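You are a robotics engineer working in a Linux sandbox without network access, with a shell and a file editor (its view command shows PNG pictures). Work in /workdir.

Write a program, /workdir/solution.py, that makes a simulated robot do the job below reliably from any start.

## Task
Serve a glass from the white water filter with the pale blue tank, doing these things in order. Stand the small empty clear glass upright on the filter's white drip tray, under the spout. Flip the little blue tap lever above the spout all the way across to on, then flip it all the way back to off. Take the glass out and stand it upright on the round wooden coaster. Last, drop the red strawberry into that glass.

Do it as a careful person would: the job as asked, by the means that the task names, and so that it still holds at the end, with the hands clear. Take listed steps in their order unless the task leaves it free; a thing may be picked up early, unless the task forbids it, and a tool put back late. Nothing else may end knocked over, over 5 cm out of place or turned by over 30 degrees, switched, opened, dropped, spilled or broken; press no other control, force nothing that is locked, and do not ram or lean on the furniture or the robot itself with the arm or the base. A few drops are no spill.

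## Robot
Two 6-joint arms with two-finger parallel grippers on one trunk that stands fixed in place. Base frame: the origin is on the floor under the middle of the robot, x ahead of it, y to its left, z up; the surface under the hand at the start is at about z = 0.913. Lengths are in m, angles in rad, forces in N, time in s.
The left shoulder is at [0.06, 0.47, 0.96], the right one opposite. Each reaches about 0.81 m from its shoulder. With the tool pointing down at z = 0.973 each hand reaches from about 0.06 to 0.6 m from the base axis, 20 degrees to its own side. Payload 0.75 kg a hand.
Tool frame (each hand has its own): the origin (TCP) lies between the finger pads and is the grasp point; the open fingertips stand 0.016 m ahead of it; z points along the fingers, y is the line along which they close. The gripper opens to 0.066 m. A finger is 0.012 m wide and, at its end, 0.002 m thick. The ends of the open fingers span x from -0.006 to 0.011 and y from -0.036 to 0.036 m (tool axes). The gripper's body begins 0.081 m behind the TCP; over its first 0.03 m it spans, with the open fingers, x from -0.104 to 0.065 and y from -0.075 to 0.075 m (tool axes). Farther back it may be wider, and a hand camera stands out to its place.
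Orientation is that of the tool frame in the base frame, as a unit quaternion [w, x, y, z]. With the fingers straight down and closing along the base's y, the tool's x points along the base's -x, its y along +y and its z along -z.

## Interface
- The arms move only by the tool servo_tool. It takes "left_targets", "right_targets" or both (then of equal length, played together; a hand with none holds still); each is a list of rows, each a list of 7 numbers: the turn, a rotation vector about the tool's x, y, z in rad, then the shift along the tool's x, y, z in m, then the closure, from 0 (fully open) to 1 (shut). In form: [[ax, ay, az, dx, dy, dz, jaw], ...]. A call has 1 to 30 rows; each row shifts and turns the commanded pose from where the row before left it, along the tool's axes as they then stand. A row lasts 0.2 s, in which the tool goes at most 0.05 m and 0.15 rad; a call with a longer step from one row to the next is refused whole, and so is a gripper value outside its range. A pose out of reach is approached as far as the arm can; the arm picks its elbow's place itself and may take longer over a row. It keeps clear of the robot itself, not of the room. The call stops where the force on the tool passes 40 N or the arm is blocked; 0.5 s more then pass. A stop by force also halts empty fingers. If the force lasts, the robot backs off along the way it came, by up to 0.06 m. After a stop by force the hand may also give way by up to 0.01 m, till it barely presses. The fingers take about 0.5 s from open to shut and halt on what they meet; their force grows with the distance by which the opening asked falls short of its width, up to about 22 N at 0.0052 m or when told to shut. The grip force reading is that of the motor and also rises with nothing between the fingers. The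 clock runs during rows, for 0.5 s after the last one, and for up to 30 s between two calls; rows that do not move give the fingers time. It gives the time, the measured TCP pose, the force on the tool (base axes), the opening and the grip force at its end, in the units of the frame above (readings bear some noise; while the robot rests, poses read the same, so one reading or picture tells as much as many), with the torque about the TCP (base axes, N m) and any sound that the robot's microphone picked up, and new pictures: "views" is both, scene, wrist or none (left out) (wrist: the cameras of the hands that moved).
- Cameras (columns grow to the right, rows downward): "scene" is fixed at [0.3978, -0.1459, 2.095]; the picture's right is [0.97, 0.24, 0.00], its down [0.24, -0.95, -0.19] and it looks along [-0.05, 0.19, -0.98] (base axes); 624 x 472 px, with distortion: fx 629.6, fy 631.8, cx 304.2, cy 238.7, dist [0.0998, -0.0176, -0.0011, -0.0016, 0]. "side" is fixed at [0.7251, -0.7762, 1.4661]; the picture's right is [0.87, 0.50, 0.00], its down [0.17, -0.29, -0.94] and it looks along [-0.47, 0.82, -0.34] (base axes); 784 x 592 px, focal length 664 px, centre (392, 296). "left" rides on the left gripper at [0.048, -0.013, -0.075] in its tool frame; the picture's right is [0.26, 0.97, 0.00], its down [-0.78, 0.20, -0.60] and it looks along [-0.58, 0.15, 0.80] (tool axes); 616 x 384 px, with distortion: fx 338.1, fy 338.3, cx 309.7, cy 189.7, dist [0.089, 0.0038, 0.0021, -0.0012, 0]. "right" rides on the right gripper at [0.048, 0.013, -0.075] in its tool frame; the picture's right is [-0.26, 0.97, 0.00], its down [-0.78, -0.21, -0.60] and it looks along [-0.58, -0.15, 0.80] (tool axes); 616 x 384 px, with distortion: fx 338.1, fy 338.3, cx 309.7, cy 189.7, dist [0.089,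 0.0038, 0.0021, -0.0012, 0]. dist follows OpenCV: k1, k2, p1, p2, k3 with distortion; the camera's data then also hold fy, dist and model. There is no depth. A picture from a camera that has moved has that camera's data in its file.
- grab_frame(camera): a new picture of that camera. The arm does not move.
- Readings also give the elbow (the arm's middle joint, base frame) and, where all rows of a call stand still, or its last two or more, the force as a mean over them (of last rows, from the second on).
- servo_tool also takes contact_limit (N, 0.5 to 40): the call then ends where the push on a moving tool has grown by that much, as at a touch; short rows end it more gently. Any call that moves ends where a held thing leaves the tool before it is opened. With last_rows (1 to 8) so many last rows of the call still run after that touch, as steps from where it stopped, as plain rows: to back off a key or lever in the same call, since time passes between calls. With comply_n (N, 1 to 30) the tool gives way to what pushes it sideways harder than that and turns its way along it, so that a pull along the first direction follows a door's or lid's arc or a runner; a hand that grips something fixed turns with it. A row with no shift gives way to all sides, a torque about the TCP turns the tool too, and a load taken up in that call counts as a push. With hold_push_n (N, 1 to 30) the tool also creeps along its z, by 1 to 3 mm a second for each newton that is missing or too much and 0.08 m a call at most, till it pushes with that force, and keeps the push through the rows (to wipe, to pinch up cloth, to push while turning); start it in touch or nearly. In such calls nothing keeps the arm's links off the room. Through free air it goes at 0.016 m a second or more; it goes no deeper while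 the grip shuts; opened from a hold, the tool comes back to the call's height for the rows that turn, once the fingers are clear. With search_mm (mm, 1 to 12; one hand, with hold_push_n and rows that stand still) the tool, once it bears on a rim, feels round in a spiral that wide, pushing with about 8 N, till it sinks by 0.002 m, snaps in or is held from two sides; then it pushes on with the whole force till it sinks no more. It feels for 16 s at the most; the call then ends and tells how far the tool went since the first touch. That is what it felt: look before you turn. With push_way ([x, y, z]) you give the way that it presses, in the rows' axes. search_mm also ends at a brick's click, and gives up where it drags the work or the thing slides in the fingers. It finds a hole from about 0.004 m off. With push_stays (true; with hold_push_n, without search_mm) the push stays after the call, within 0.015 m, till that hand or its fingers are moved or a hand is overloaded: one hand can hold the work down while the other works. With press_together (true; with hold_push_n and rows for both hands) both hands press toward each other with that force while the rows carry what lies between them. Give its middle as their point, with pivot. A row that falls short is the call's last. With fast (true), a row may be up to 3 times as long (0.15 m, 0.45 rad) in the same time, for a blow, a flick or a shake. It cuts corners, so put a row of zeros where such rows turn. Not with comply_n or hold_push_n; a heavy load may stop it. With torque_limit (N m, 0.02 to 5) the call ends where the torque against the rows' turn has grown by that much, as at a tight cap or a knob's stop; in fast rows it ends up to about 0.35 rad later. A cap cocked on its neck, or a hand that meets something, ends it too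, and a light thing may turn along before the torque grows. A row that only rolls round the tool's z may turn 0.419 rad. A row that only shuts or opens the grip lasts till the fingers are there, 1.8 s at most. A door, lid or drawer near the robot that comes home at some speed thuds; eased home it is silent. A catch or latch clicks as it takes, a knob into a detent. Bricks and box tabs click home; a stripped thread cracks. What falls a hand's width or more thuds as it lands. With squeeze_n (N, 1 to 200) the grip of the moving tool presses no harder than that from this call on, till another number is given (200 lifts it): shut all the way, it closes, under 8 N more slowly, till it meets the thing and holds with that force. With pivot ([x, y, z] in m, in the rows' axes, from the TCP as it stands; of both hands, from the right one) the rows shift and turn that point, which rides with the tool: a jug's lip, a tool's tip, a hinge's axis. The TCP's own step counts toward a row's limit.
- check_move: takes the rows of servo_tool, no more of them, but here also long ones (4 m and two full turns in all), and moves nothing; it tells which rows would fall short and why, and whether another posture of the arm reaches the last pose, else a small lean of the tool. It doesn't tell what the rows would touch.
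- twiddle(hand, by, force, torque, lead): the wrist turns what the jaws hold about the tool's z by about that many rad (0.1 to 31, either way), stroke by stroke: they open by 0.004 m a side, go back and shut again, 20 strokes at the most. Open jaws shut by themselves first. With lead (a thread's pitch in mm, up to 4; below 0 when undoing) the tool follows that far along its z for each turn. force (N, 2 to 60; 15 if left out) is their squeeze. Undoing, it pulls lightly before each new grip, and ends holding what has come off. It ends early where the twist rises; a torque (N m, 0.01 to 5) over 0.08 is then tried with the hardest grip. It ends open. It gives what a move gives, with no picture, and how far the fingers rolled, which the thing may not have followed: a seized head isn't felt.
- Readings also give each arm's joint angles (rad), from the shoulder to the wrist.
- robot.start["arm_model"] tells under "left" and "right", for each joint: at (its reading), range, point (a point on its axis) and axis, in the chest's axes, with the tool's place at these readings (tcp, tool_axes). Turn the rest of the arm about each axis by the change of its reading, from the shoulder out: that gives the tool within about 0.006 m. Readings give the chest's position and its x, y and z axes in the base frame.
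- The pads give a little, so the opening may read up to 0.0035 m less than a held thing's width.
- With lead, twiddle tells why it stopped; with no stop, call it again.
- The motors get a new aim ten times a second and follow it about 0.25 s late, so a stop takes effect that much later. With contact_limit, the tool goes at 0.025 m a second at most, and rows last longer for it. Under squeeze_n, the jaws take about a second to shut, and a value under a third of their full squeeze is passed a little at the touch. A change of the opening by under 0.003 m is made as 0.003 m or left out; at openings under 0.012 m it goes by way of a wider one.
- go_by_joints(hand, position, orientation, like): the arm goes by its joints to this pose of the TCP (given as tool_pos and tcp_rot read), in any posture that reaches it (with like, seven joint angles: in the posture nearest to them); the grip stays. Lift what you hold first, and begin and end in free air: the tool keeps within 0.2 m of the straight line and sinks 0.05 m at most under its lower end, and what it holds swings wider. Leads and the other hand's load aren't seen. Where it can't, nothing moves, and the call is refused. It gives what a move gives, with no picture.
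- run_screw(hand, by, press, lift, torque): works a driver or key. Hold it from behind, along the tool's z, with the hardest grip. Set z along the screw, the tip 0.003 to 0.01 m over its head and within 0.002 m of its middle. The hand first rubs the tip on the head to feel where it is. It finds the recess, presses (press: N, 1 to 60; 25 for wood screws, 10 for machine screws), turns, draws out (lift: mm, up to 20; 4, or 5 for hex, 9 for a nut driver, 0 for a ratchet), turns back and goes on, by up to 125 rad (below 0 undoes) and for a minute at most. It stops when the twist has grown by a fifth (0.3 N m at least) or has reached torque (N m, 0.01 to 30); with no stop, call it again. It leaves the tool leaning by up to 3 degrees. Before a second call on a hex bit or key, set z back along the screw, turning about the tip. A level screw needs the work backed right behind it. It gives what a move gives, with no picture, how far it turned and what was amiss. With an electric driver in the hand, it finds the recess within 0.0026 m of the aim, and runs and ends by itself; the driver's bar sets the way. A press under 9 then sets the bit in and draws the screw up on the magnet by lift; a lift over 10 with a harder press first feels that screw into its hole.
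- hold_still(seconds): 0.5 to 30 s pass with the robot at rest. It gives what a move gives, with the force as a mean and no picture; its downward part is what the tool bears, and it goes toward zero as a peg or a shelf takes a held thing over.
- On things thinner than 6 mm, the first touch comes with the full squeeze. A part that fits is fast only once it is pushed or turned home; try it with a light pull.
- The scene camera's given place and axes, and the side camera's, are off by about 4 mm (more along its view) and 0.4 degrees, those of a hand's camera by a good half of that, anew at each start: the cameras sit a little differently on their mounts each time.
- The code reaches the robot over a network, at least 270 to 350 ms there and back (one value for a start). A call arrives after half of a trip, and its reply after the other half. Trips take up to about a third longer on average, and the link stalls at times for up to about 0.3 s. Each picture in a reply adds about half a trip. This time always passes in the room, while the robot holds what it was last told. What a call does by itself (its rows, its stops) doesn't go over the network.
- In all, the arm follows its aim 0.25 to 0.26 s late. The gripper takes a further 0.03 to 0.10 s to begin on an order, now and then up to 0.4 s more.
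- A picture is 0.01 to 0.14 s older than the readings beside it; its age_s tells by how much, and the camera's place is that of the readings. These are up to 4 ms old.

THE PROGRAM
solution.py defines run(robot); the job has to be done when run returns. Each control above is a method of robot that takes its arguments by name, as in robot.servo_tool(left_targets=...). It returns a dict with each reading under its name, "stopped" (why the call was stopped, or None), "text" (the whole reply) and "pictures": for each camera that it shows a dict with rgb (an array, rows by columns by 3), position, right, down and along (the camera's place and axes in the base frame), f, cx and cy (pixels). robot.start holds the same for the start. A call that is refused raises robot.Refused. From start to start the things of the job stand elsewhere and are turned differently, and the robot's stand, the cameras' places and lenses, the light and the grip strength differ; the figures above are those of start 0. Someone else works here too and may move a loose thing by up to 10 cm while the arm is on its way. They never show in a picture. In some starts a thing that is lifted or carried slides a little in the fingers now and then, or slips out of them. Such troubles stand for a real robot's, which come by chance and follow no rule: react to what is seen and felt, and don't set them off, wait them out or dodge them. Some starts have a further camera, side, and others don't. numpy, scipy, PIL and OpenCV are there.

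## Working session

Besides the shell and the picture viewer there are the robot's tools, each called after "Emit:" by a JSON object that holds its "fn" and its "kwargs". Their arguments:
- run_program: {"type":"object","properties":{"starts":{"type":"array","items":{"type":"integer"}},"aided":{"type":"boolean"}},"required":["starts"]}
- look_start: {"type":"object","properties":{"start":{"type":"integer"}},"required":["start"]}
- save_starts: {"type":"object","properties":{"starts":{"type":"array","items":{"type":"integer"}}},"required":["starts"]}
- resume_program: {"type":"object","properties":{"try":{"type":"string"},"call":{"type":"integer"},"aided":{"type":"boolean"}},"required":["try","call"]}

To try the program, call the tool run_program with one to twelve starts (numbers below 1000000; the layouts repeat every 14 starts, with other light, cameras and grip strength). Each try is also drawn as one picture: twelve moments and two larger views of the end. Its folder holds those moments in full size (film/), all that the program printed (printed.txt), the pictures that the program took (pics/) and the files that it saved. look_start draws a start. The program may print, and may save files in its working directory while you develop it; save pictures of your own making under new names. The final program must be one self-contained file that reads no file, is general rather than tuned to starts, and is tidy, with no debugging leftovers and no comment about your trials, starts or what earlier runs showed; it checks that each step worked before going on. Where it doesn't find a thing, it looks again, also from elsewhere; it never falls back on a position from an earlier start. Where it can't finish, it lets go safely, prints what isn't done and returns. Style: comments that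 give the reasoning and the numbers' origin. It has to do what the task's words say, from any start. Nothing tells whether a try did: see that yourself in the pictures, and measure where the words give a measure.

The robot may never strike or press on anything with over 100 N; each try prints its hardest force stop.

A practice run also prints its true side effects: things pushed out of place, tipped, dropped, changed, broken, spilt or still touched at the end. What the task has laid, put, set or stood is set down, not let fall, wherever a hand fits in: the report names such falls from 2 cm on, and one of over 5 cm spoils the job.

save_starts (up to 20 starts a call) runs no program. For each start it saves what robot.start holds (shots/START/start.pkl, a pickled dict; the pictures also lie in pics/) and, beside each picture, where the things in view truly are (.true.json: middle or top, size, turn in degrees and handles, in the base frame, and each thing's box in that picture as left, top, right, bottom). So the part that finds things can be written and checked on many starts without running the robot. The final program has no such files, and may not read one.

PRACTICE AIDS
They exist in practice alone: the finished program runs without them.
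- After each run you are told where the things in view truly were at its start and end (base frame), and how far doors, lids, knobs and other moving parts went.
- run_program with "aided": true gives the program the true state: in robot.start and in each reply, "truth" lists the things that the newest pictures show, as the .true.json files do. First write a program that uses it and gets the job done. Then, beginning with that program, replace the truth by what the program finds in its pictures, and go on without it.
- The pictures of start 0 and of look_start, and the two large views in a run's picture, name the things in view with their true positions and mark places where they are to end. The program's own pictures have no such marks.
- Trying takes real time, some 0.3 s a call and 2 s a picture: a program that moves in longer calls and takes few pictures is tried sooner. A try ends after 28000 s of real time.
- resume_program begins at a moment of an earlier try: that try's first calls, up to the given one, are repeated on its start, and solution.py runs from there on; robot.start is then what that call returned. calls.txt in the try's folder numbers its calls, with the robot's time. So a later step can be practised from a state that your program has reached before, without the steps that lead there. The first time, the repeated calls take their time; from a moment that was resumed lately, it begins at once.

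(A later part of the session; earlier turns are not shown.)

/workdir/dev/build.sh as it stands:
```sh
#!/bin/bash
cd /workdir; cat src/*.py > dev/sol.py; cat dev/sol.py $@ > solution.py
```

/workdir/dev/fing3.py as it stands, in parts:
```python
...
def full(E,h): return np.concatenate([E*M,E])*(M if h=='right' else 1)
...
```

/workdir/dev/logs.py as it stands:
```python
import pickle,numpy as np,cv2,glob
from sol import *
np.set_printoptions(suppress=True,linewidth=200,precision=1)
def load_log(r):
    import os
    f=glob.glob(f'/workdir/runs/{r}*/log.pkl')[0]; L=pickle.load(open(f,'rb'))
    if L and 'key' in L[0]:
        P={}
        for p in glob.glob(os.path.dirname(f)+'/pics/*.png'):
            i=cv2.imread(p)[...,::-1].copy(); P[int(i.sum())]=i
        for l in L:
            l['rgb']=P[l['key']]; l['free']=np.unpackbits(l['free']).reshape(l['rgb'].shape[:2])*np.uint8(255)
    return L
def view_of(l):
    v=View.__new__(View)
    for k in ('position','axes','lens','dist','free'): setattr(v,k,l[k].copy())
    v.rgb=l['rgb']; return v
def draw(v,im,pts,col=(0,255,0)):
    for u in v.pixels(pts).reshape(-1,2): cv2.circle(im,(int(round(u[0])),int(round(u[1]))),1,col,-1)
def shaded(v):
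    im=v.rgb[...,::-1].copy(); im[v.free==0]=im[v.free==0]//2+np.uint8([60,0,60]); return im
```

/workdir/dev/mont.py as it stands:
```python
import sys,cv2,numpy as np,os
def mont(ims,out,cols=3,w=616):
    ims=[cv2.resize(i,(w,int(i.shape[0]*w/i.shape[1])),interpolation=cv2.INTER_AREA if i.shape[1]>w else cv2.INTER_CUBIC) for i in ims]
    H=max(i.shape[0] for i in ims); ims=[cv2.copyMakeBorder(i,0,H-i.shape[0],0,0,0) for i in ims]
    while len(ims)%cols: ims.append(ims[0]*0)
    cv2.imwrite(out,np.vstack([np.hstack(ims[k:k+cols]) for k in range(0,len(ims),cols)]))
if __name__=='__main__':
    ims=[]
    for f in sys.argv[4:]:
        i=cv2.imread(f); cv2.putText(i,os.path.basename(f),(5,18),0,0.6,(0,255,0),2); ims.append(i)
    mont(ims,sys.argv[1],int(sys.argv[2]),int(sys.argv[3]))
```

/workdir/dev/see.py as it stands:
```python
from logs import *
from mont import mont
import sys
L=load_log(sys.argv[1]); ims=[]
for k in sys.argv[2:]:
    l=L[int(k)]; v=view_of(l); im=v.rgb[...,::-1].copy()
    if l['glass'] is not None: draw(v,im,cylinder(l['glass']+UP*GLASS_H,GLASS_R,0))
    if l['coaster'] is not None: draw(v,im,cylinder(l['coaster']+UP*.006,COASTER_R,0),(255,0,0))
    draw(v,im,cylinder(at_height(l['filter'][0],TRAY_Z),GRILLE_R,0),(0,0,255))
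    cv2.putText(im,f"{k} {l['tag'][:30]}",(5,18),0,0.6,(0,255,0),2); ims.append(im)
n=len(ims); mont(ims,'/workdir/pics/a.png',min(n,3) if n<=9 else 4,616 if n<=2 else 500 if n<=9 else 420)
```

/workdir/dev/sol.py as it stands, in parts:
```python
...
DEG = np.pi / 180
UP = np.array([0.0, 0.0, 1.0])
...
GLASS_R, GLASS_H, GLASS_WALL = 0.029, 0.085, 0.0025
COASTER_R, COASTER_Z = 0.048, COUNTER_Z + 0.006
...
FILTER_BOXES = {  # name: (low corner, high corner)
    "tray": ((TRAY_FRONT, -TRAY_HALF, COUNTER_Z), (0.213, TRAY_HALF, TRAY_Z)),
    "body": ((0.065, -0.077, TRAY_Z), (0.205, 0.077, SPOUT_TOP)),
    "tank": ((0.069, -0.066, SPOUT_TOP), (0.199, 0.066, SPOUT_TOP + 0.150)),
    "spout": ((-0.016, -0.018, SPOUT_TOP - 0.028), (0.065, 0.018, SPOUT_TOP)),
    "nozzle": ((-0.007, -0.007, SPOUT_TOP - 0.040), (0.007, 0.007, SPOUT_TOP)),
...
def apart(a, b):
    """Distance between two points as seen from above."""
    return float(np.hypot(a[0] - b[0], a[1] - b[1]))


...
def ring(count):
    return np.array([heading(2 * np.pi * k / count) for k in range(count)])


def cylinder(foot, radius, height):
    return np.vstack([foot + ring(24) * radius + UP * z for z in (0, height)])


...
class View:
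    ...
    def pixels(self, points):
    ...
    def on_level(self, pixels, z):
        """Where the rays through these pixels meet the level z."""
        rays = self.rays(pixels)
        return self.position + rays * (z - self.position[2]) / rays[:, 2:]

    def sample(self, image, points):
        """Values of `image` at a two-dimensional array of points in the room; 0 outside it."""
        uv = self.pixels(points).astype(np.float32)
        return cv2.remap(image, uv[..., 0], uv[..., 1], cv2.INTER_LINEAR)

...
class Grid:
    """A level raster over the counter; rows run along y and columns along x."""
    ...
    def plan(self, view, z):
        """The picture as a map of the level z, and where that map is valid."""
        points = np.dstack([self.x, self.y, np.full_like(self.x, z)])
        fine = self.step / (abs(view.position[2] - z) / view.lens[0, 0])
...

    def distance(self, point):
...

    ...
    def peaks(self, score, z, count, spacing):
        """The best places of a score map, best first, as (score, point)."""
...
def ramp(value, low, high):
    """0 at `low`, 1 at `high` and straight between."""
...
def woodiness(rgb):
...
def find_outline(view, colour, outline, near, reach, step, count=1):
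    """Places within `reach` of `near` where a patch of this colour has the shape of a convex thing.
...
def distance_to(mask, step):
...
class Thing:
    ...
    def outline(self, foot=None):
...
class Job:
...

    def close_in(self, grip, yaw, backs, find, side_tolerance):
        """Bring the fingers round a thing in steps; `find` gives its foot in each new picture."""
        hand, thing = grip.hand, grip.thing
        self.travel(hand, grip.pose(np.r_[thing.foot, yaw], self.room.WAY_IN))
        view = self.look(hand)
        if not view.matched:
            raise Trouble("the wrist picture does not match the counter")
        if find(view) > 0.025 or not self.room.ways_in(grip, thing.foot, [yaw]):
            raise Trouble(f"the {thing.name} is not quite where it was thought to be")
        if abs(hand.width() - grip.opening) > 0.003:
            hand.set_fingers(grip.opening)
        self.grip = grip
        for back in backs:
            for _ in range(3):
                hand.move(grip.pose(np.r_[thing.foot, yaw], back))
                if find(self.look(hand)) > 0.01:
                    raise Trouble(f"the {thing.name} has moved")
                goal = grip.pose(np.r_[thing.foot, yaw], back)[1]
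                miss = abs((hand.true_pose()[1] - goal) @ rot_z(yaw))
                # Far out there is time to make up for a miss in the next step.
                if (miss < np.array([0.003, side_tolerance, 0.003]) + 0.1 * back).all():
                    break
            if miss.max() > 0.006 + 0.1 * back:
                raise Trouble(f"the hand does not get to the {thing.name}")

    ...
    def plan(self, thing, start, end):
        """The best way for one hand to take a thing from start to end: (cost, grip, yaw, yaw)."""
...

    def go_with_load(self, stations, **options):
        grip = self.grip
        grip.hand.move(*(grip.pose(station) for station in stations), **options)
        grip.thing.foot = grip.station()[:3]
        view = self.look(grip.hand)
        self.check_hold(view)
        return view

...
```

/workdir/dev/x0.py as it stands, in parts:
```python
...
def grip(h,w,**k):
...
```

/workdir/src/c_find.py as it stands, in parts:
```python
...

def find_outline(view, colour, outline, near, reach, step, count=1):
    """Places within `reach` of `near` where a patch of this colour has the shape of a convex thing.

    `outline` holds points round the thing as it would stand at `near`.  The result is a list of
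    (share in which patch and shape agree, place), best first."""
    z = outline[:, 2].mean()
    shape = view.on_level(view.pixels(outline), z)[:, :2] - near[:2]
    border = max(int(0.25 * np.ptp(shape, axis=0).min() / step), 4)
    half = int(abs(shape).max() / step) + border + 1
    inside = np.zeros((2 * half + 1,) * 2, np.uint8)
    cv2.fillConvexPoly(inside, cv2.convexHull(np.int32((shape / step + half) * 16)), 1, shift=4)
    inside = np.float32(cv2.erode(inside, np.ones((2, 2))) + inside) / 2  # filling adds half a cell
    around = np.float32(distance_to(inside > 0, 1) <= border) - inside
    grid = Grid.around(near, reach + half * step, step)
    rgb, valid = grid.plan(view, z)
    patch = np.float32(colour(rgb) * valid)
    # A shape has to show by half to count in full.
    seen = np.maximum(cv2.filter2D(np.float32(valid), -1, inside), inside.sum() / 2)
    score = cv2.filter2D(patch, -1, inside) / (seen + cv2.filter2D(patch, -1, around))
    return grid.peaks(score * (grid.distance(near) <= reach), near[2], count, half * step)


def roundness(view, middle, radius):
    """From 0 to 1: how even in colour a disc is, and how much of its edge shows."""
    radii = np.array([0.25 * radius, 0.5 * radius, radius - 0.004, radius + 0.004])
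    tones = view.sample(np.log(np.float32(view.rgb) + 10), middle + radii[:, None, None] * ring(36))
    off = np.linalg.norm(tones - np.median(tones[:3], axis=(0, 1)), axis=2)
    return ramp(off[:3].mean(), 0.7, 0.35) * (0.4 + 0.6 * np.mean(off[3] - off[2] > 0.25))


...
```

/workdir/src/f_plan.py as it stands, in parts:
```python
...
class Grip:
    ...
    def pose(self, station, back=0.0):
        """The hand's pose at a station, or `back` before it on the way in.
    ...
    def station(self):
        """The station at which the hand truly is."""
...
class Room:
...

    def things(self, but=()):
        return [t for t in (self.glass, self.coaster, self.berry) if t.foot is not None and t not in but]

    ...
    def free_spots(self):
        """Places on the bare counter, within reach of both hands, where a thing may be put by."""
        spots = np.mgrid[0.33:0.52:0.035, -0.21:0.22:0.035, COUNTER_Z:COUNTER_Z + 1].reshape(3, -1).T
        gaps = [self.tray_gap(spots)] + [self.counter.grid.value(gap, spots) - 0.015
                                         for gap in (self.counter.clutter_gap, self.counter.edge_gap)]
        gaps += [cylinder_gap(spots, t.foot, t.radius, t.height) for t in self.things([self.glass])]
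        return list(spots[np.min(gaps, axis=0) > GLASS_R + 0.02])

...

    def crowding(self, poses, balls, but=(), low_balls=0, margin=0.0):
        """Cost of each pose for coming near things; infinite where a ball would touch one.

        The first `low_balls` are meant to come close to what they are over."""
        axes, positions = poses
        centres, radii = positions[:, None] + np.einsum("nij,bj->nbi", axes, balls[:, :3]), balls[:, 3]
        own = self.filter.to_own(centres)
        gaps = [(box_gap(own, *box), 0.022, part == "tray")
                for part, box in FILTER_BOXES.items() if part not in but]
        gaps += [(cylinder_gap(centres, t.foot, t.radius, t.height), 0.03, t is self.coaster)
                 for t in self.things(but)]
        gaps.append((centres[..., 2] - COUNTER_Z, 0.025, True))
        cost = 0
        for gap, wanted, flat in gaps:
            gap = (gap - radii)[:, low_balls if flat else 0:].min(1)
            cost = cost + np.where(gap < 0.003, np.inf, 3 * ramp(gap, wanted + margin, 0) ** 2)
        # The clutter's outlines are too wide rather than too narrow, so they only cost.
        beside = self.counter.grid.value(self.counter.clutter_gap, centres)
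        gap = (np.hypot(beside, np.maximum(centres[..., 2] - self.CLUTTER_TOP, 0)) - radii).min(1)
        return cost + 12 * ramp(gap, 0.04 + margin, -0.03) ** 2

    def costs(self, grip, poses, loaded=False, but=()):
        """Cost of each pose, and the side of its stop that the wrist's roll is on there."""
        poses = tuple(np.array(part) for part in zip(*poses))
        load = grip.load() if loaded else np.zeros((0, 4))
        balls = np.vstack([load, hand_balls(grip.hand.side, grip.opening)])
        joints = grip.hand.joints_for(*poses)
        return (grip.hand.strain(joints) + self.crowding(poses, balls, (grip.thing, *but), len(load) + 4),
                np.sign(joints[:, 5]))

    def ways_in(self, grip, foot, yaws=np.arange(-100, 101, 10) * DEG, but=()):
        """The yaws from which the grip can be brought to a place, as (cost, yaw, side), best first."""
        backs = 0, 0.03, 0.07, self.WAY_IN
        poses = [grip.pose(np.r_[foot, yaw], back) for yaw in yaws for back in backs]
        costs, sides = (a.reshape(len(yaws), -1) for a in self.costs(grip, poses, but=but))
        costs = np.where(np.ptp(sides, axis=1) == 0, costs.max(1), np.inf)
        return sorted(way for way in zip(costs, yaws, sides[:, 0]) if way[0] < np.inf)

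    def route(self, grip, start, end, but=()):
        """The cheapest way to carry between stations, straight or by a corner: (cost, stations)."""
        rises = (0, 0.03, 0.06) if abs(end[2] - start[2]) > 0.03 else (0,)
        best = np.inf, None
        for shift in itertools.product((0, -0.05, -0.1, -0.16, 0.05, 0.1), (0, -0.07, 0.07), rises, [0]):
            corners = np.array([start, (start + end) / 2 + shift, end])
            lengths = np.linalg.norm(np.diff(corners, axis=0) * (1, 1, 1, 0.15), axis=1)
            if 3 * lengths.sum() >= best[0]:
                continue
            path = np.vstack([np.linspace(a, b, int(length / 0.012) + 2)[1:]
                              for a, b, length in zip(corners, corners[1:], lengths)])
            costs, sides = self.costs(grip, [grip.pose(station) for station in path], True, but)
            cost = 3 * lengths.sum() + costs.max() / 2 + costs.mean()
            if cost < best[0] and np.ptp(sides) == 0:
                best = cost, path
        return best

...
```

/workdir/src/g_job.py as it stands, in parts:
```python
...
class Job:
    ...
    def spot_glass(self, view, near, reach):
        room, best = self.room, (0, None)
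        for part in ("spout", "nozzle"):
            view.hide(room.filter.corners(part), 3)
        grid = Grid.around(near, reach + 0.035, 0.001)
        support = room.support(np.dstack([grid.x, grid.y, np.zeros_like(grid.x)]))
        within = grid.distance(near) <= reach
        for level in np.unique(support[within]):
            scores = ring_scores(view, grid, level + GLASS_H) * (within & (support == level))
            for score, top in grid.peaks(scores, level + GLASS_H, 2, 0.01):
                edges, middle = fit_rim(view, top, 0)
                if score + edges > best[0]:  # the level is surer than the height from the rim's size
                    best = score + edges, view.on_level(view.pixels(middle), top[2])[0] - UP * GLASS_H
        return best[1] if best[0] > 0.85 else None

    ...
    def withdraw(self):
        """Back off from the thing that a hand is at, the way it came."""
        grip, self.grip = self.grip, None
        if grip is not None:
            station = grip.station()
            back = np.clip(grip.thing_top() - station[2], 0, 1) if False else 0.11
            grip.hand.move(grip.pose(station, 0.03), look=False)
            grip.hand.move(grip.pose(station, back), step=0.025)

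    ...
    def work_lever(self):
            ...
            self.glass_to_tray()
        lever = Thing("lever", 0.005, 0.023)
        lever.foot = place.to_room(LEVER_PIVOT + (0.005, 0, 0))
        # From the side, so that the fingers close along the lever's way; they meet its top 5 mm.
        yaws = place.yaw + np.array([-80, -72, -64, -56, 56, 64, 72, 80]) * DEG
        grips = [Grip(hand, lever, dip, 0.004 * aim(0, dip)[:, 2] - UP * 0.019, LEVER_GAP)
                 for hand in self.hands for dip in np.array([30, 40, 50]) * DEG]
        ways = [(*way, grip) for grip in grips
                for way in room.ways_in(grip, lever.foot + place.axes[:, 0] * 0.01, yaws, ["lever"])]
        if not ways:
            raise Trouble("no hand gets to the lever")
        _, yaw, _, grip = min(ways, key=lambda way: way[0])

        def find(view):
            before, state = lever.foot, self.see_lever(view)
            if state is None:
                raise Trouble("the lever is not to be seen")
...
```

```bash
cd /workdir && python3 - <<'E'
s=open('src/f_plan.py').read()
s=s.replace("def costs(self, grip, poses, loaded=False, but=()):","def costs(self, grip, poses, loaded=False):")
s=s.replace("self.crowding(poses, balls, (grip.thing, *but), len(load) + 4)","self.crowding(poses, balls, grip.thing.name, len(load) + 4)")
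s=s.replace("def ways_in(self, grip, foot, yaws=np.arange(-100, 101, 10) * DEG, but=()):","def ways_in(self, grip, foot, yaws=np.arange(-100, 101, 10) * DEG):")
s=s.replace("self.costs(grip, poses, but=but))","self.costs(grip, poses))")
s=s.replace("def route(self, grip, start, end, but=()):","def route(self, grip, start, end):").replace("for station in path], True, but)","for station in path], True)")
s=s.replace("def crowding(self, poses, balls, but=(), low_balls=0, margin=0.0):","def crowding(self, poses, balls, but=None, low_balls=0, margin=0.0):")
s=s.replace("for part, box in FILTER_BOXES.items() if part not in but]","for part, box in FILTER_BOXES.items() if part != but]")
s=s.replace("""    def things(self, but=()):
        return [t for t in (self.glass, self.coaster, self.berry) if t.foot is not None and t not in but]""","""    def things(self, but=None):
        return [t for t in (self.glass, self.coaster, self.berry) if t.foot is not None and t.name != but]""")
s=s.replace("self.things([self.glass])",'self.things("glass")')
open('src/f_plan.py','w').write(s)
s=open('src/g_job.py').read()
s=s.replace(', yaws, ["lever"])]',', yaws)]')
s=s.replace("""            back = np.clip(grip.thing_top() - station[2], 0, 1) if False else 0.11
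""","").replace("grip.pose(station, back), step=0.025)","grip.pose(station, 0.11), step=0.025)")
s=s.replace("        return best[1] if best[0] > 0.85 else None","        self._q = best[0]\n        return best[1] if best[0] > 0.85 else None")
open('src/g_job.py','w').write(s)
E
cat > dev/tr.sh <<'E'
#!/bin/bash
# usage: tr.sh run [from [to]]  : compact trace
sed -E 's/err \[[^]]*\]\[[^]]*\]//; s/ +/ /g; s/\[ /[/g; s/<[a-z_<]*//; s/array//g' /workdir/runs/$1*/trace.txt | grep -v '^ swing' | awk '/^ /{printf " |%s",$0;next}{printf "\n%s",$0}' | sed -n "${2:-1},${3:-\$}p" | cut -c1-${W:-190}
E
chmod +x dev/tr.sh; dev/build.sh dev/trace.py
```

```text
(no output)
```

Emit:
{"fn": "run_program", "kwargs": {"starts": [0,2], "aided": true}}

```text
start 0: the program ran to its end; ended at 285 s after 158 calls; force stops 0; side effects: none; picture: runs/011_start0/film.png
truly, at the start (base frame, m): juice glass middle [0.467, 0.016, 0.956], turned -62.0 degrees; water filter stand top [0.5, 0.2, 0.929], turned -90.0 degrees; water filter tap middle [0.524, 0.2, 1.094], turned to -0.0 degrees (shut 0.0, open 38.0); coaster middle [0.311, -0.142, 0.916], turned -33.0 degrees; strawberry middle [0.302, 0.034, 0.93], turned -139.0 degrees; lemon half middle [0.4, -0.55, 0.931], turned -90.0 degrees; orange half middle [0.4, -0.65, 0.931], turned -90.0 degrees; batter jug middle [0.59, 0.494, 0.973], turned -120.0 degrees; orange half middle [0.4, -0.75, 0.931], turned -90.0 degrees; grounds cup middle [0.62, -0.4, 0.938], turned -90.0 degrees; teaspoon middle [0.608, -0.52, 0.918], turned -82.0 degrees; filter tank middle [0.633, 0.2, 1.158], turned -90.0 degrees; water pitcher middle [0.614, -0.237, 0.998], turned -110.0 degrees; mug middle [0.579, -0.743,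 0.961], turned -130.0 degrees; coffee bean jar middle [0.67, -0.61, 0.973], turned -90.0 degrees
truly, at the end (base frame, m): juice glass middle [0.309, -0.139, 0.962], turned -56.0 degrees; water filter stand top [0.5, 0.2, 0.929], turned -90.0 degrees; water filter tap middle [0.524, 0.2, 1.094], turned to -0.0 degrees (shut 0.0, open 38.0); coaster middle [0.311, -0.142, 0.916], turned -33.0 degrees; strawberry middle [0.308, -0.147, 0.945], turned -143.0 degrees; lemon half middle [0.4, -0.55, 0.931], turned -90.0 degrees; orange half middle [0.4, -0.65, 0.931], turned -90.0 degrees; batter jug middle [0.59, 0.494, 0.973], turned -120.0 degrees; orange half middle [0.4, -0.75, 0.931], turned -90.0 degrees; grounds cup middle [0.62, -0.4, 0.938], turned -90.0 degrees; teaspoon middle [0.608, -0.52, 0.918], turned -82.0 degrees; water pitcher middle [0.614, -0.237, 0.998], turned -110.0 degrees; filter tank middle [0.633, 0.2, 1.158], turned -90.0 degrees; mug middle [0.579, -0.743, 0.961], turned -130.0 degrees; coffee bean jar middle [0.67, -0.61, 0.973], turned -90.0 degrees; water filter middle [0.57, 0.2, 0.998], turned -90.0 degrees
truly, parts that move: water filter tap turns from 0 (shut) to 38 (open) degrees: -0 at the start, -0 to 38 on the way, -0 at the end; waffle iron switch turns from 0 (shut) to 38 (open) degrees: 0 at the start, 0 to 0 on the way, 0 at the end; waffle iron lid turns from 0 (shut) to 100 (open) degrees: -0 at the start, -0 to -0 on the way, -0 at the end
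Trying to stand the glass on the coaster: the coaster is not where it was.
Trying to stand the glass on the coaster: the coaster is not where it was.
Done.

start 2: the program ran to its end; ended at 418 s after 220 calls; force stops 0; side effects: none; picture: runs/011_start2/film.png
truly, at the start (base frame, m): juice glass middle [0.502, -0.153, 0.956], turned 76.0 degrees; water filter stand top [0.5, 0.1, 0.929], turned -90.0 degrees; water filter tap middle [0.524, 0.1, 1.094], turned to -0.0 degrees (shut 0.0, open 38.0); coaster middle [0.396, -0.343, 0.916], turned -67.0 degrees; strawberry middle [0.368, -0.121, 0.93], turned 172.0 degrees; lemon half middle [0.4, -0.65, 0.931], turned -90.0 degrees; batter jug middle [0.59, 0.394, 0.973], turned -120.0 degrees; orange half middle [0.4, -0.75, 0.931], turned -90.0 degrees; water pitcher middle [0.614, -0.337, 0.998], turned -110.0 degrees; grounds cup middle [0.62, -0.5, 0.938], turned -90.0 degrees; teaspoon middle [0.608, -0.62, 0.918], turned -82.0 degrees
truly, at the end (base frame, m): juice glass middle [0.403, -0.202, 0.956], turned 3.0 degrees; water filter stand top [0.5, 0.1, 0.929], turned -90.0 degrees; water filter tap middle [0.524, 0.1, 1.094], turned to -0.0 degrees (shut 0.0, open 38.0); coaster middle [0.396, -0.343, 0.916], turned -67.0 degrees; strawberry middle [0.368, -0.121, 0.93], turned 172.0 degrees; lemon half middle [0.4, -0.65, 0.931], turned -90.0 degrees; batter jug middle [0.59, 0.394, 0.973], turned -120.0 degrees; orange half middle [0.4, -0.75, 0.931], turned -90.0 degrees; water pitcher middle [0.614, -0.337, 0.998], turned -110.0 degrees; grounds cup middle [0.62, -0.5, 0.938], turned -90.0 degrees; teaspoon middle [0.608, -0.62, 0.918], turned -82.0 degrees
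truly, parts that move: water filter tap turns from 0 (shut) to 38 (open) degrees: -0 at the start, -0 to 38 on the way, -0 at the end; soda maker head slides from 0 (shut) to 83 (open) mm: 0 at the start, 0 to 0 on the way, 0 at the end; soda maker button slides from 0 (shut) to 4 (open) mm: -0 at the start, -0 to -0 on the way, -0 at the end; waffle iron switch turns from 0 (shut) to 38 (open) degrees: 0 at the start, 0 to 0 on the way, 0 at the end; waffle iron lid turns from 0 (shut) to 100 (open) degrees: -0 at the start, -0 to -0 on the way, -0 at the end; citrus press lever turns from -75 (shut) to 0 (open) degrees: -75 at the start, -75 to -75 on the way, -75 at the end
Trying to stand the glass on the coaster: the coaster is not where it was.
Trying to stand the glass on the coaster: the coaster is not where it was.
Trying to stand the glass on the coaster: the coaster is not where it was.
Trying to stand the glass on the coaster: the coaster is not where it was.
Trying to stand the glass on the coaster: the coaster is not where it was.
Trying to stand the glass on the coaster: the coaster is not where it was.
Not done: stand the glass on the coaster; drop the strawberry into the glass.
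```

```bash
cd /workdir && dev/tr.sh 011_start0 | sed -n '/work_lever\|push_lever/,$p' | sed -E 's/go_with_load/L/; s/close_in/C/; s/ p \[[^]]*\]//; s/ q [0-9.]*//' | awk 'NR<=28 || /TROUBLE|PICK|CARRY/ || /NOMATCH/' | cut -c1-165; dev/tr.sh 011_start0 | tail -18 | cut -c1-165
```

```text
#22 push_lever l t68 miss [2.9 2.6 3.2] 0.4 F23 w24.4/2 click 38.0 | lever on [0.53, 0.67, 0.89] [492.4 206.8 0. ]
#23 push_lever l t70 miss [-2.7 -0.9 0.7] 0.5 F19 w24.2/1 click -0.0 | lever off [0.89, 0.72, 0.66] [491.6 206.4 0. ]
#24 work_lever> l t74 miss [-0.7 2.1 2. ] 0.7 F7 w23.7/0 -0.0 | lever off [0.92, 0.69, 0.57] [490.8 206.8 0. ]
PICK glass left 30 0 [489.9 203.8 929. ]
#25 C l t86 F5 w23.7/0  | glass [1.5 -1. ] [0.47, 0.45, 0.99, 0.6]
#26 C l t90 miss [-1.1 0.3 0.1] 0.3 F6 w66.0/0  | glass [-0.4 -0.2] [0.41, 0.3, 0.96, 0.4]
#27 C l t93 miss [-0.5 -0.8 -0.9] 0.2 F14 w66.0/0  | glass [-0. 0.1] [0.27, 0.24, 0.93, 0.38]
#28 C l t94 miss [-0.9 0.9 0.6] 0.2 F14 w66.0/0  | glass [-0.5 0.1] [0.31, 0.4, 0.89, 0.35]
#29 C l t96 miss [-0.7 -0.6 -0.3] 0.3 F15 w66.0/0  | glass [-0.4 -0.2] [0.45, 0.4, 0.87, 0.36]
#30 C l t98 miss [-0.7 1.5 0.1] 0.3 F14 w66.0/0  | glass [0.5 0.4] [0.39, 0.41, 0.82, 0.34]
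#31 C l t100 miss [0. 0.6 0.8] 0.5 F15 w66.0/0  | glass [0.7 0.7] [0.35, 0.32, 0.82, 0.34]
#32 pick l t103 F15 w52.0/22  | hold 0.88 [2.4 -1.3 -63.4] foot [490.7 201.7 930.7]
CARRY [304. -136. 919.] -30
#33 L l t104 miss [-1.7 0.9 -3.1] 0.7 F12 w52.0/22  | hold 0.67 [2.9 -1.6 -63.8] foot [489.1 202.3 940. ] | coaster None [0.0, 0.0]
#34 L l t107 miss [2.1 0.3 -5.4] 0.3 F18 w52.0/22  | hold 0.8 [2.4 -1.5 -63.2] foot [461.2 169.2 938.7] | coaster None [0.0, 0.0]
#35 L l t109 miss [1.5 -0.1 -0.7] 0.5 F18 w52.0/22  | hold 0.73 [3.2 -1.6 -63.6] foot [430.3 135.4 942.4] | coaster None [0.0, 0.0]
#36 L l t112 miss [0.4 1.2 -2. ] 0.5 F16 w52.0/21  | hold 0.59 [2.5 -1.3 -63.2] foot [396.9 104.2 941.9] | coaster None [0.01, 0.02]
#37 L l t114 miss [-0.2 0.9 -2.8] 0.3 F16 w52.0/21  | hold 0.66 [2.6 -1.6 -63.6] foot [379.9 60. 940.3] | coaster None [0.01, 0.02]
#38 L l t116 miss [0.4 0.9 -2.3] 0.7 F17 w52.0/21  | hold 0.68 [3.2 -1.7 -63.6] foot [363.9 16.8 941.1] | coaster None [0.01, 0.01]
#39 L l t118 miss [-1.1 -0.5 -2.6] 0.5 F18 w52.0/22  | hold 0.71 [3.2 -1.7 -63.6] foot [344.9 -27.9 940.8] | coaster None [0.06, 0.07]
#40 L l t120 miss [1.6 -0.2 -1.3] 0.2 F22 w52.0/22  | hold 0.72 [2.5 -1.7 -63.2] foot [330.2 -70.7 942.6] | coaster None [0.29, 0.29]
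#41 L l t122 miss [-1.4 0.2 -0.7] 0.5 F22 w52.0/22  | hold 0.75 [2.6 -1.3 -63.2] foot [315.2 -102.9 942.8] | coaster None [0.46, 0.45]
#42 L l t124 miss [-0.2 0.1 -2.4] 0.5 F26 w52.0/22  | hold 0.74 [3. -2. -63.6] foot [303.7 -136.3 940.6] | coaster None [0.5, 0.5]
TROUBLE the coaster is not where it was
CARRY [435. -140. 913.] -30
#43 L l t126 miss [0. 0.6 -3.9] 0.5 F29 w52.0/21  | hold 0.78 [3. -2. -63.6] foot [303.6 -135.2 936.7]
#44 L l t128 miss [1.1 0.2 -2.9] 0.2 F24 w52.0/22  | hold 0.77 [2.3 -1.5 -63.2] foot [314.8 -89.9 939.1]
#45 L l t130 miss [0.2 1.3 0.2] 0.4 F19 w52.0/21  | hold 0.66 [2.5 -2.1 -63.6] foot [338.7 -79.1 942.1]
PICK glass right 35 90 [438.2 -137.6 913. ]
CARRY [304. -136. 919.] 90
TROUBLE the coaster is not where it was
CARRY [330. -140. 913.] 90
PICK glass left 35 -40 [330.8 -134.9 913. ]
CARRY [302. -136. 919.] -40
PICK strawberry right 50 10 [294. 38. 913.]
CARRY [302.3 -134.4 1001. ] 10
#82 glass_to_coaster> l t235 p [246 -84 1068] F21 w65.8/0  | coaster None [0.58, 0.58]
PICK strawberry right 50 10 [294. 38. 913.]
#83 close_in r t248 p [228 34 1045] F21 w66.0/0  | strawberry [0.3 1. ] [0.82, 0.84]
#84 close_in r t252 p [254 32 1011] miss [-1.2 -0.4 -1. ] 1.2 F19 w52.0/0  | strawberry [-0.5 -0.5] [0.8, 0.84]
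#85 close_in r t254 p [269 34 980] miss [-0.1 -0.5 0.2] 0.9 F8 w52.0/0  | strawberry [0.3 1. ] [0.83, 0.85]
#86 close_in r t256 p [281 36 952] miss [-0.2 -1.2 -2.6] 0.5 F6 w52.0/0  | strawberry [0.3 -0.5] [0.82, 0.85]
#87 close_in r t258 p [289 39 933] miss [-1.4 0.2 -1.2] 0.3 F21 w52.0/0  | strawberry [0.3 -0.4] [0.8, 0.84]
#88 pick r t261 p [291 39 934] F9 w28.1/3 
CARRY [302.3 -134.4 1001. ] 10
#89 go_with_load r t262 p [291 40 968] miss [-0.2 0.5 -0.4] 1.2 F10 w27.6/4  | glass None [0.0, 0.0] q 0
#90 go_with_load r t264 p [291 7 999] miss [-1.8 2.2 0.8] 0.6 F22 w27.6/4  | glass None [0.0, 0.0] q 0
#91 go_with_load r t267 p [294 -29 1031] miss [0.5 1.1 3.3] 0.3 F20 w27.6/4  | glass None [0.33, 0.17] q 0.43
#92 go_with_load r t269 p [295 -70 1048] miss [0. -0.4 1.7] 0.3 F18 w27.6/3  | glass None [0.5, 0.27] q 0.75
#93 go_with_load r t271 p [297 -103 1053] miss [0.9 -0.8 1.4] 0.4 F17 w27.6/4  | glass None [0.36, 0.32] q 0.55
#94 go_with_load r t273 p [296 -136 1058] miss [-0.8 -0.7 1.6] 0.4 F16 w27.6/4  | glass [-8.3 -8.2] [0.5, 0.43] q 0.88
#95 go_with_load r t275 p [289 -145 1038] miss [-0.1 -0.9 1.3] 0.4 F16 w27.6/4  | glass [7.4 8. ] [0.87, 0.46] q 1.22
#96 go_with_load r t276 p [296 -136 1022] miss [0.2 -0.9 0.7] 0.6 F15 w27.6/4  | glass [0.5 0.1] [0.81, 0.44] q 1.12
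#97 berry_to_glass> r t281 p [250 -143 1124] miss [-0.4 0.1 1.5] 0.6 F11 w41.6/0 
```

```bash
cd /workdir/dev && python3 see.py 011_start0 25 40 41 42 82 87 93 94 96 97 && cd .. && cp runs/011_start0/film.png pics/b.png
```

```text
(no output)
```

View /workdir/pics/a.png

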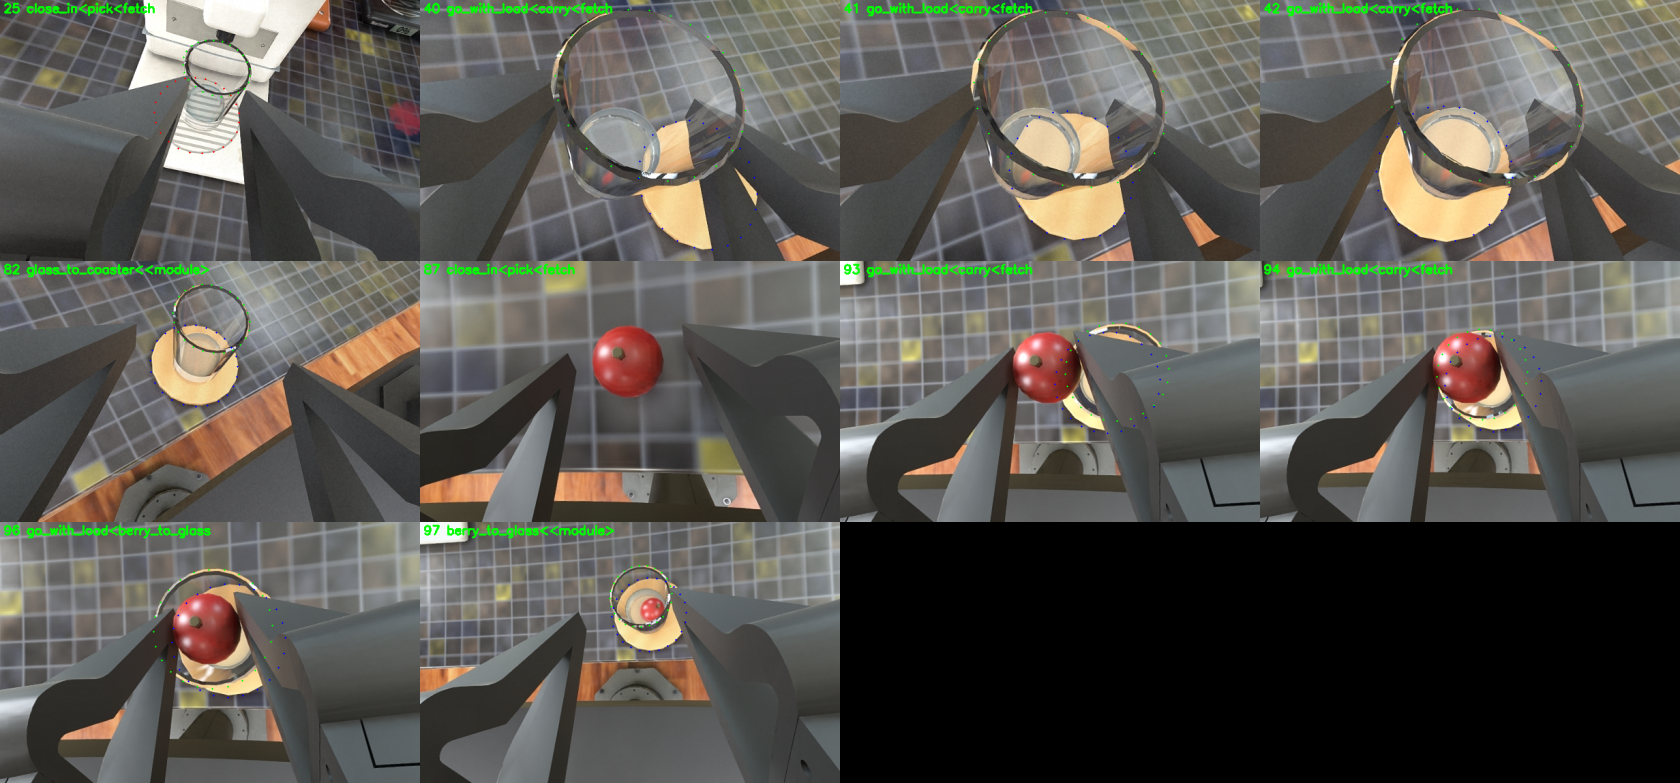

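```bash
cd /workdir/dev && cat > t_co.py <<'E'
from logs import *
import sys
for r in sys.argv[1:]:
  for k,l in enumerate(load_log(r)):
    if l['coaster'] is None or l['glass'] is None or apart(l['coaster'],l['glass'])>.09 or 'berry' in l['tag'] or (l['holding'] and l['width']<.04): continue
    if k>90: break
    o=[]
    for hide in (0,.035,.085):
        v=view_of(l); c=l['coaster']
        if hide: v.hide(cylinder(l['glass'],GLASS_R,hide),3)
        s,p=find_outline(v,woodiness,cylinder(c,COASTER_R,.006),c,.13,.0015)[0]; o.append(f'{s:.2f} {(p-c)[:2]*1e3}')
    v=view_of(l); px=v.sample(v.rgb,(c+ring(24)*.04+UP*.006)[None])[0]; w=woodiness(px); 
    print(r,k,round(apart(l['coaster'],l['glass'])*1e3),' | '.join(o),px[np.argsort(px[:,0])[-6]])
E
python3 t_co.py 011_start0 011_start2 | awk 'NR%2==1'
```

```text
011_start0 40 70 0.59 [0.5 5. ] | 0.36 [-4. 11.] | 0.31 [-14.5  -1. ] [246 212 163]
011_start0 42 1 0.57 [-2.5  0.5] | 0.50 [-19.   8.] | 0.50 [-22.    9.5] [254 205 133]
011_start0 63 2 0.64 [ 3.5 -4. ] | 0.51 [  2.  -11.5] | 0.52 [ 0.5 -4. ] [253 230 165]
011_start0 70 29 0.77 [ 2. -1.] | 0.78 [ 2. -1.] | 0.78 [ 2. -1.] [250 213 144]
011_start0 72 29 0.74 [ 2. -1.] | 0.77 [ 2. -1.] | 0.77 [ 2. -1.] [255 218 150]
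011_start0 74 30 0.76 [ 2. -1.] | 0.87 [ 2. -1.] | 0.90 [ 2. -1.] [255 219 150]
011_start0 76 30 0.79 [ 2. -1.] | 0.85 [2.  0.5] | 0.78 [-1.  5.] [244 207 145]
011_start0 78 2 0.55 [ 2. -1.] | 0.52 [-65.5  11. ] | 0.56 [-35.5  -4. ] [255 221 154]
011_start0 80 1 0.68 [ 2. -1.] | 0.54 [-28.    6.5] | 0.52 [-31.  11.] [252 201 131]
011_start0 82 0 0.73 [ 0.5 -1. ] | 0.58 [-71.5 -11.5] | 0.58 [-71.5 -11.5] [244 215 153]
011_start0 84 0 0.13 [26.  45.5] | 0.13 [26.  45.5] | 0.13 [26.  45.5] [0 0 0]
011_start0 86 0 0.12 [-56.5  95. ] | 0.12 [-56.5  95. ] | 0.12 [-56.5  95. ] [0 0 0]
011_start2 44 68 0.32 [-17.5  29. ] | 0.28 [-7. 74.] | 0.28 [-7. 74.] [207 187 134]
011_start2 46 1 0.66 [-4.   0.5] | 0.62 [-16.    6.5] | 0.63 [-16.   8.] [221 198 158]
011_start2 66 31 0.64 [-1.   0.5] | 0.40 [-23.5  24.5] | 0.40 [-23.5  24.5] [215 199 159]
011_start2 85 66 0.47 [-2.5  5. ] | 0.32 [-2.5  5. ] | 0.23 [-4.   3.5] [254 226 160]
011_start2 87 5 0.58 [-4.   3.5] | 0.34 [-23.5  21.5] | 0.31 [105.5  47. ] [209 191 135]
```

```bash
cd /workdir && python3 - <<'E'
s=open('src/c_find.py').read()
a=s.index("def find_outline"); b=s.index("def roundness")
s=s[:a]+'''def find_outline(view, colour, outline, near, reach, step, count=1):
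    """Places within `reach` of `near` where a patch of this colour has the shape of a convex thing.

    `outline` holds points round the thing as it would stand at `near`.  Only a band of 7 mm on
    either side of its edge counts, so something may stand on the thing.  The result is a list of
    (share in which patch and shape agree, place), best first."""
    z = outline[:, 2].mean()
    shape = view.on_level(view.pixels(outline), z)[:, :2] - near[:2]
    band = 0.007 / step
    half = int(abs(shape).max() / step + band) + 2
    filled = np.zeros((2 * half + 1,) * 2, np.uint8)
    cv2.fillConvexPoly(filled, cv2.convexHull(np.int32((shape / step + half) * 16)), 1, shift=4)
    depth = distance_to(filled == 0, 1) - distance_to(filled > 0, 1)
    inside = np.float32(ramp(depth, 0, 2) * (depth <= band + 1))  # filling adds half a cell
    around = np.float32(ramp(depth, 2, 0) * (depth >= -band))
    grid = Grid.around(near, reach + half * step, step)
    rgb, valid = grid.plan(view, z)
    patch = np.float32(colour(rgb) * valid)
    # A shape has to show by half to count in full.
    seen = np.maximum(cv2.filter2D(np.float32(valid), -1, inside), inside.sum() / 2)
    score = cv2.filter2D(patch, -1, inside) / (seen + cv2.filter2D(patch, -1, around))
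    return grid.peaks(score * (grid.distance(near) <= reach), near[2], count, half * step)


'''+s[b:]
open('src/c_find.py','w').write(s)
E
dev/build.sh dev/trace.py; cd dev; python3 t_co.py 011_start0 011_start2 | awk 'NR%2==1' | cut -d'|' -f1,2; python3 t_scene2.py | tail -1; sed -i 's/^r=minimize.*/d=np.array([3.5,4,4,23])\/1e3/; s/^print(r.x.*//' t_lev.py; python3 t_lev.py | awk 'NR%3==0'
```

```text
011_start0 40 70 0.52 [-1. -1.] | 0.34 [-1. -1.] 
011_start0 42 1 0.57 [-1. -1.] | 0.83 [-1. -1.] 
011_start0 63 2 0.55 [ 0.5 -1. ] | 0.74 [-1. -1.] 
011_start0 70 29 0.74 [2.  0.5] | 0.84 [ 2. -1.] 
011_start0 72 29 0.72 [ 2. -1.] | 0.83 [ 2. -1.] 
011_start0 74 30 0.73 [ 2. -1.] | 0.82 [ 2. -1.] 
011_start0 76 30 0.71 [2.  0.5] | 0.66 [11. -1.] 
011_start0 78 2 0.63 [ 0.5 -2.5] | 0.68 [ 0.5 -4. ] 
011_start0 80 1 0.77 [ 2. -1.] | 0.69 [ 2.  -2.5] 
011_start0 82 0 0.80 [ 0.5 -1. ] | 0.83 [ 2.  -2.5] 
011_start0 84 0 0.30 [ 3.5 -2.5] | 0.30 [ 3.5 -2.5] 
011_start0 86 0 0.18 [-37.   93.5] | 0.18 [-37.   93.5] 
011_start2 44 68 0.39 [-10.   -2.5] | 0.38 [-10.   75.5] 
011_start2 46 1 0.55 [-4.  2.] | 0.75 [-2.5  2. ] 
011_start2 66 31 0.63 [0.5 2. ] | 0.37 [93.5 36.5] 
011_start2 85 66 0.53 [-4.  5.] | 0.53 [-4.  5.] 
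011_start2 87 5 0.60 [-4.   3.5] | 0.56 [-4.  5.] 
[59.7 30.9 62.2 24.5] [69.8 50.6 75.7 49. ] [80.  59.3 82.5 70.9] [ 0.7 -0.6] [1.6 1.5]Traceback (most recent call last):
  File "/workdir/dev/t_lev.py", line 16, in <module>
    r=[find_outline(v,blueness,out(f,lean,d),f.origin,.015,.0003)[0] for lean in (LEVER_LEAN,0,-LEVER_LEAN)]
                                                                                  ^^^^^^^^^^
NameError: name 'LEVER_LEAN' is not defined. Did you mean: 'LEVER_LEANS'?
```

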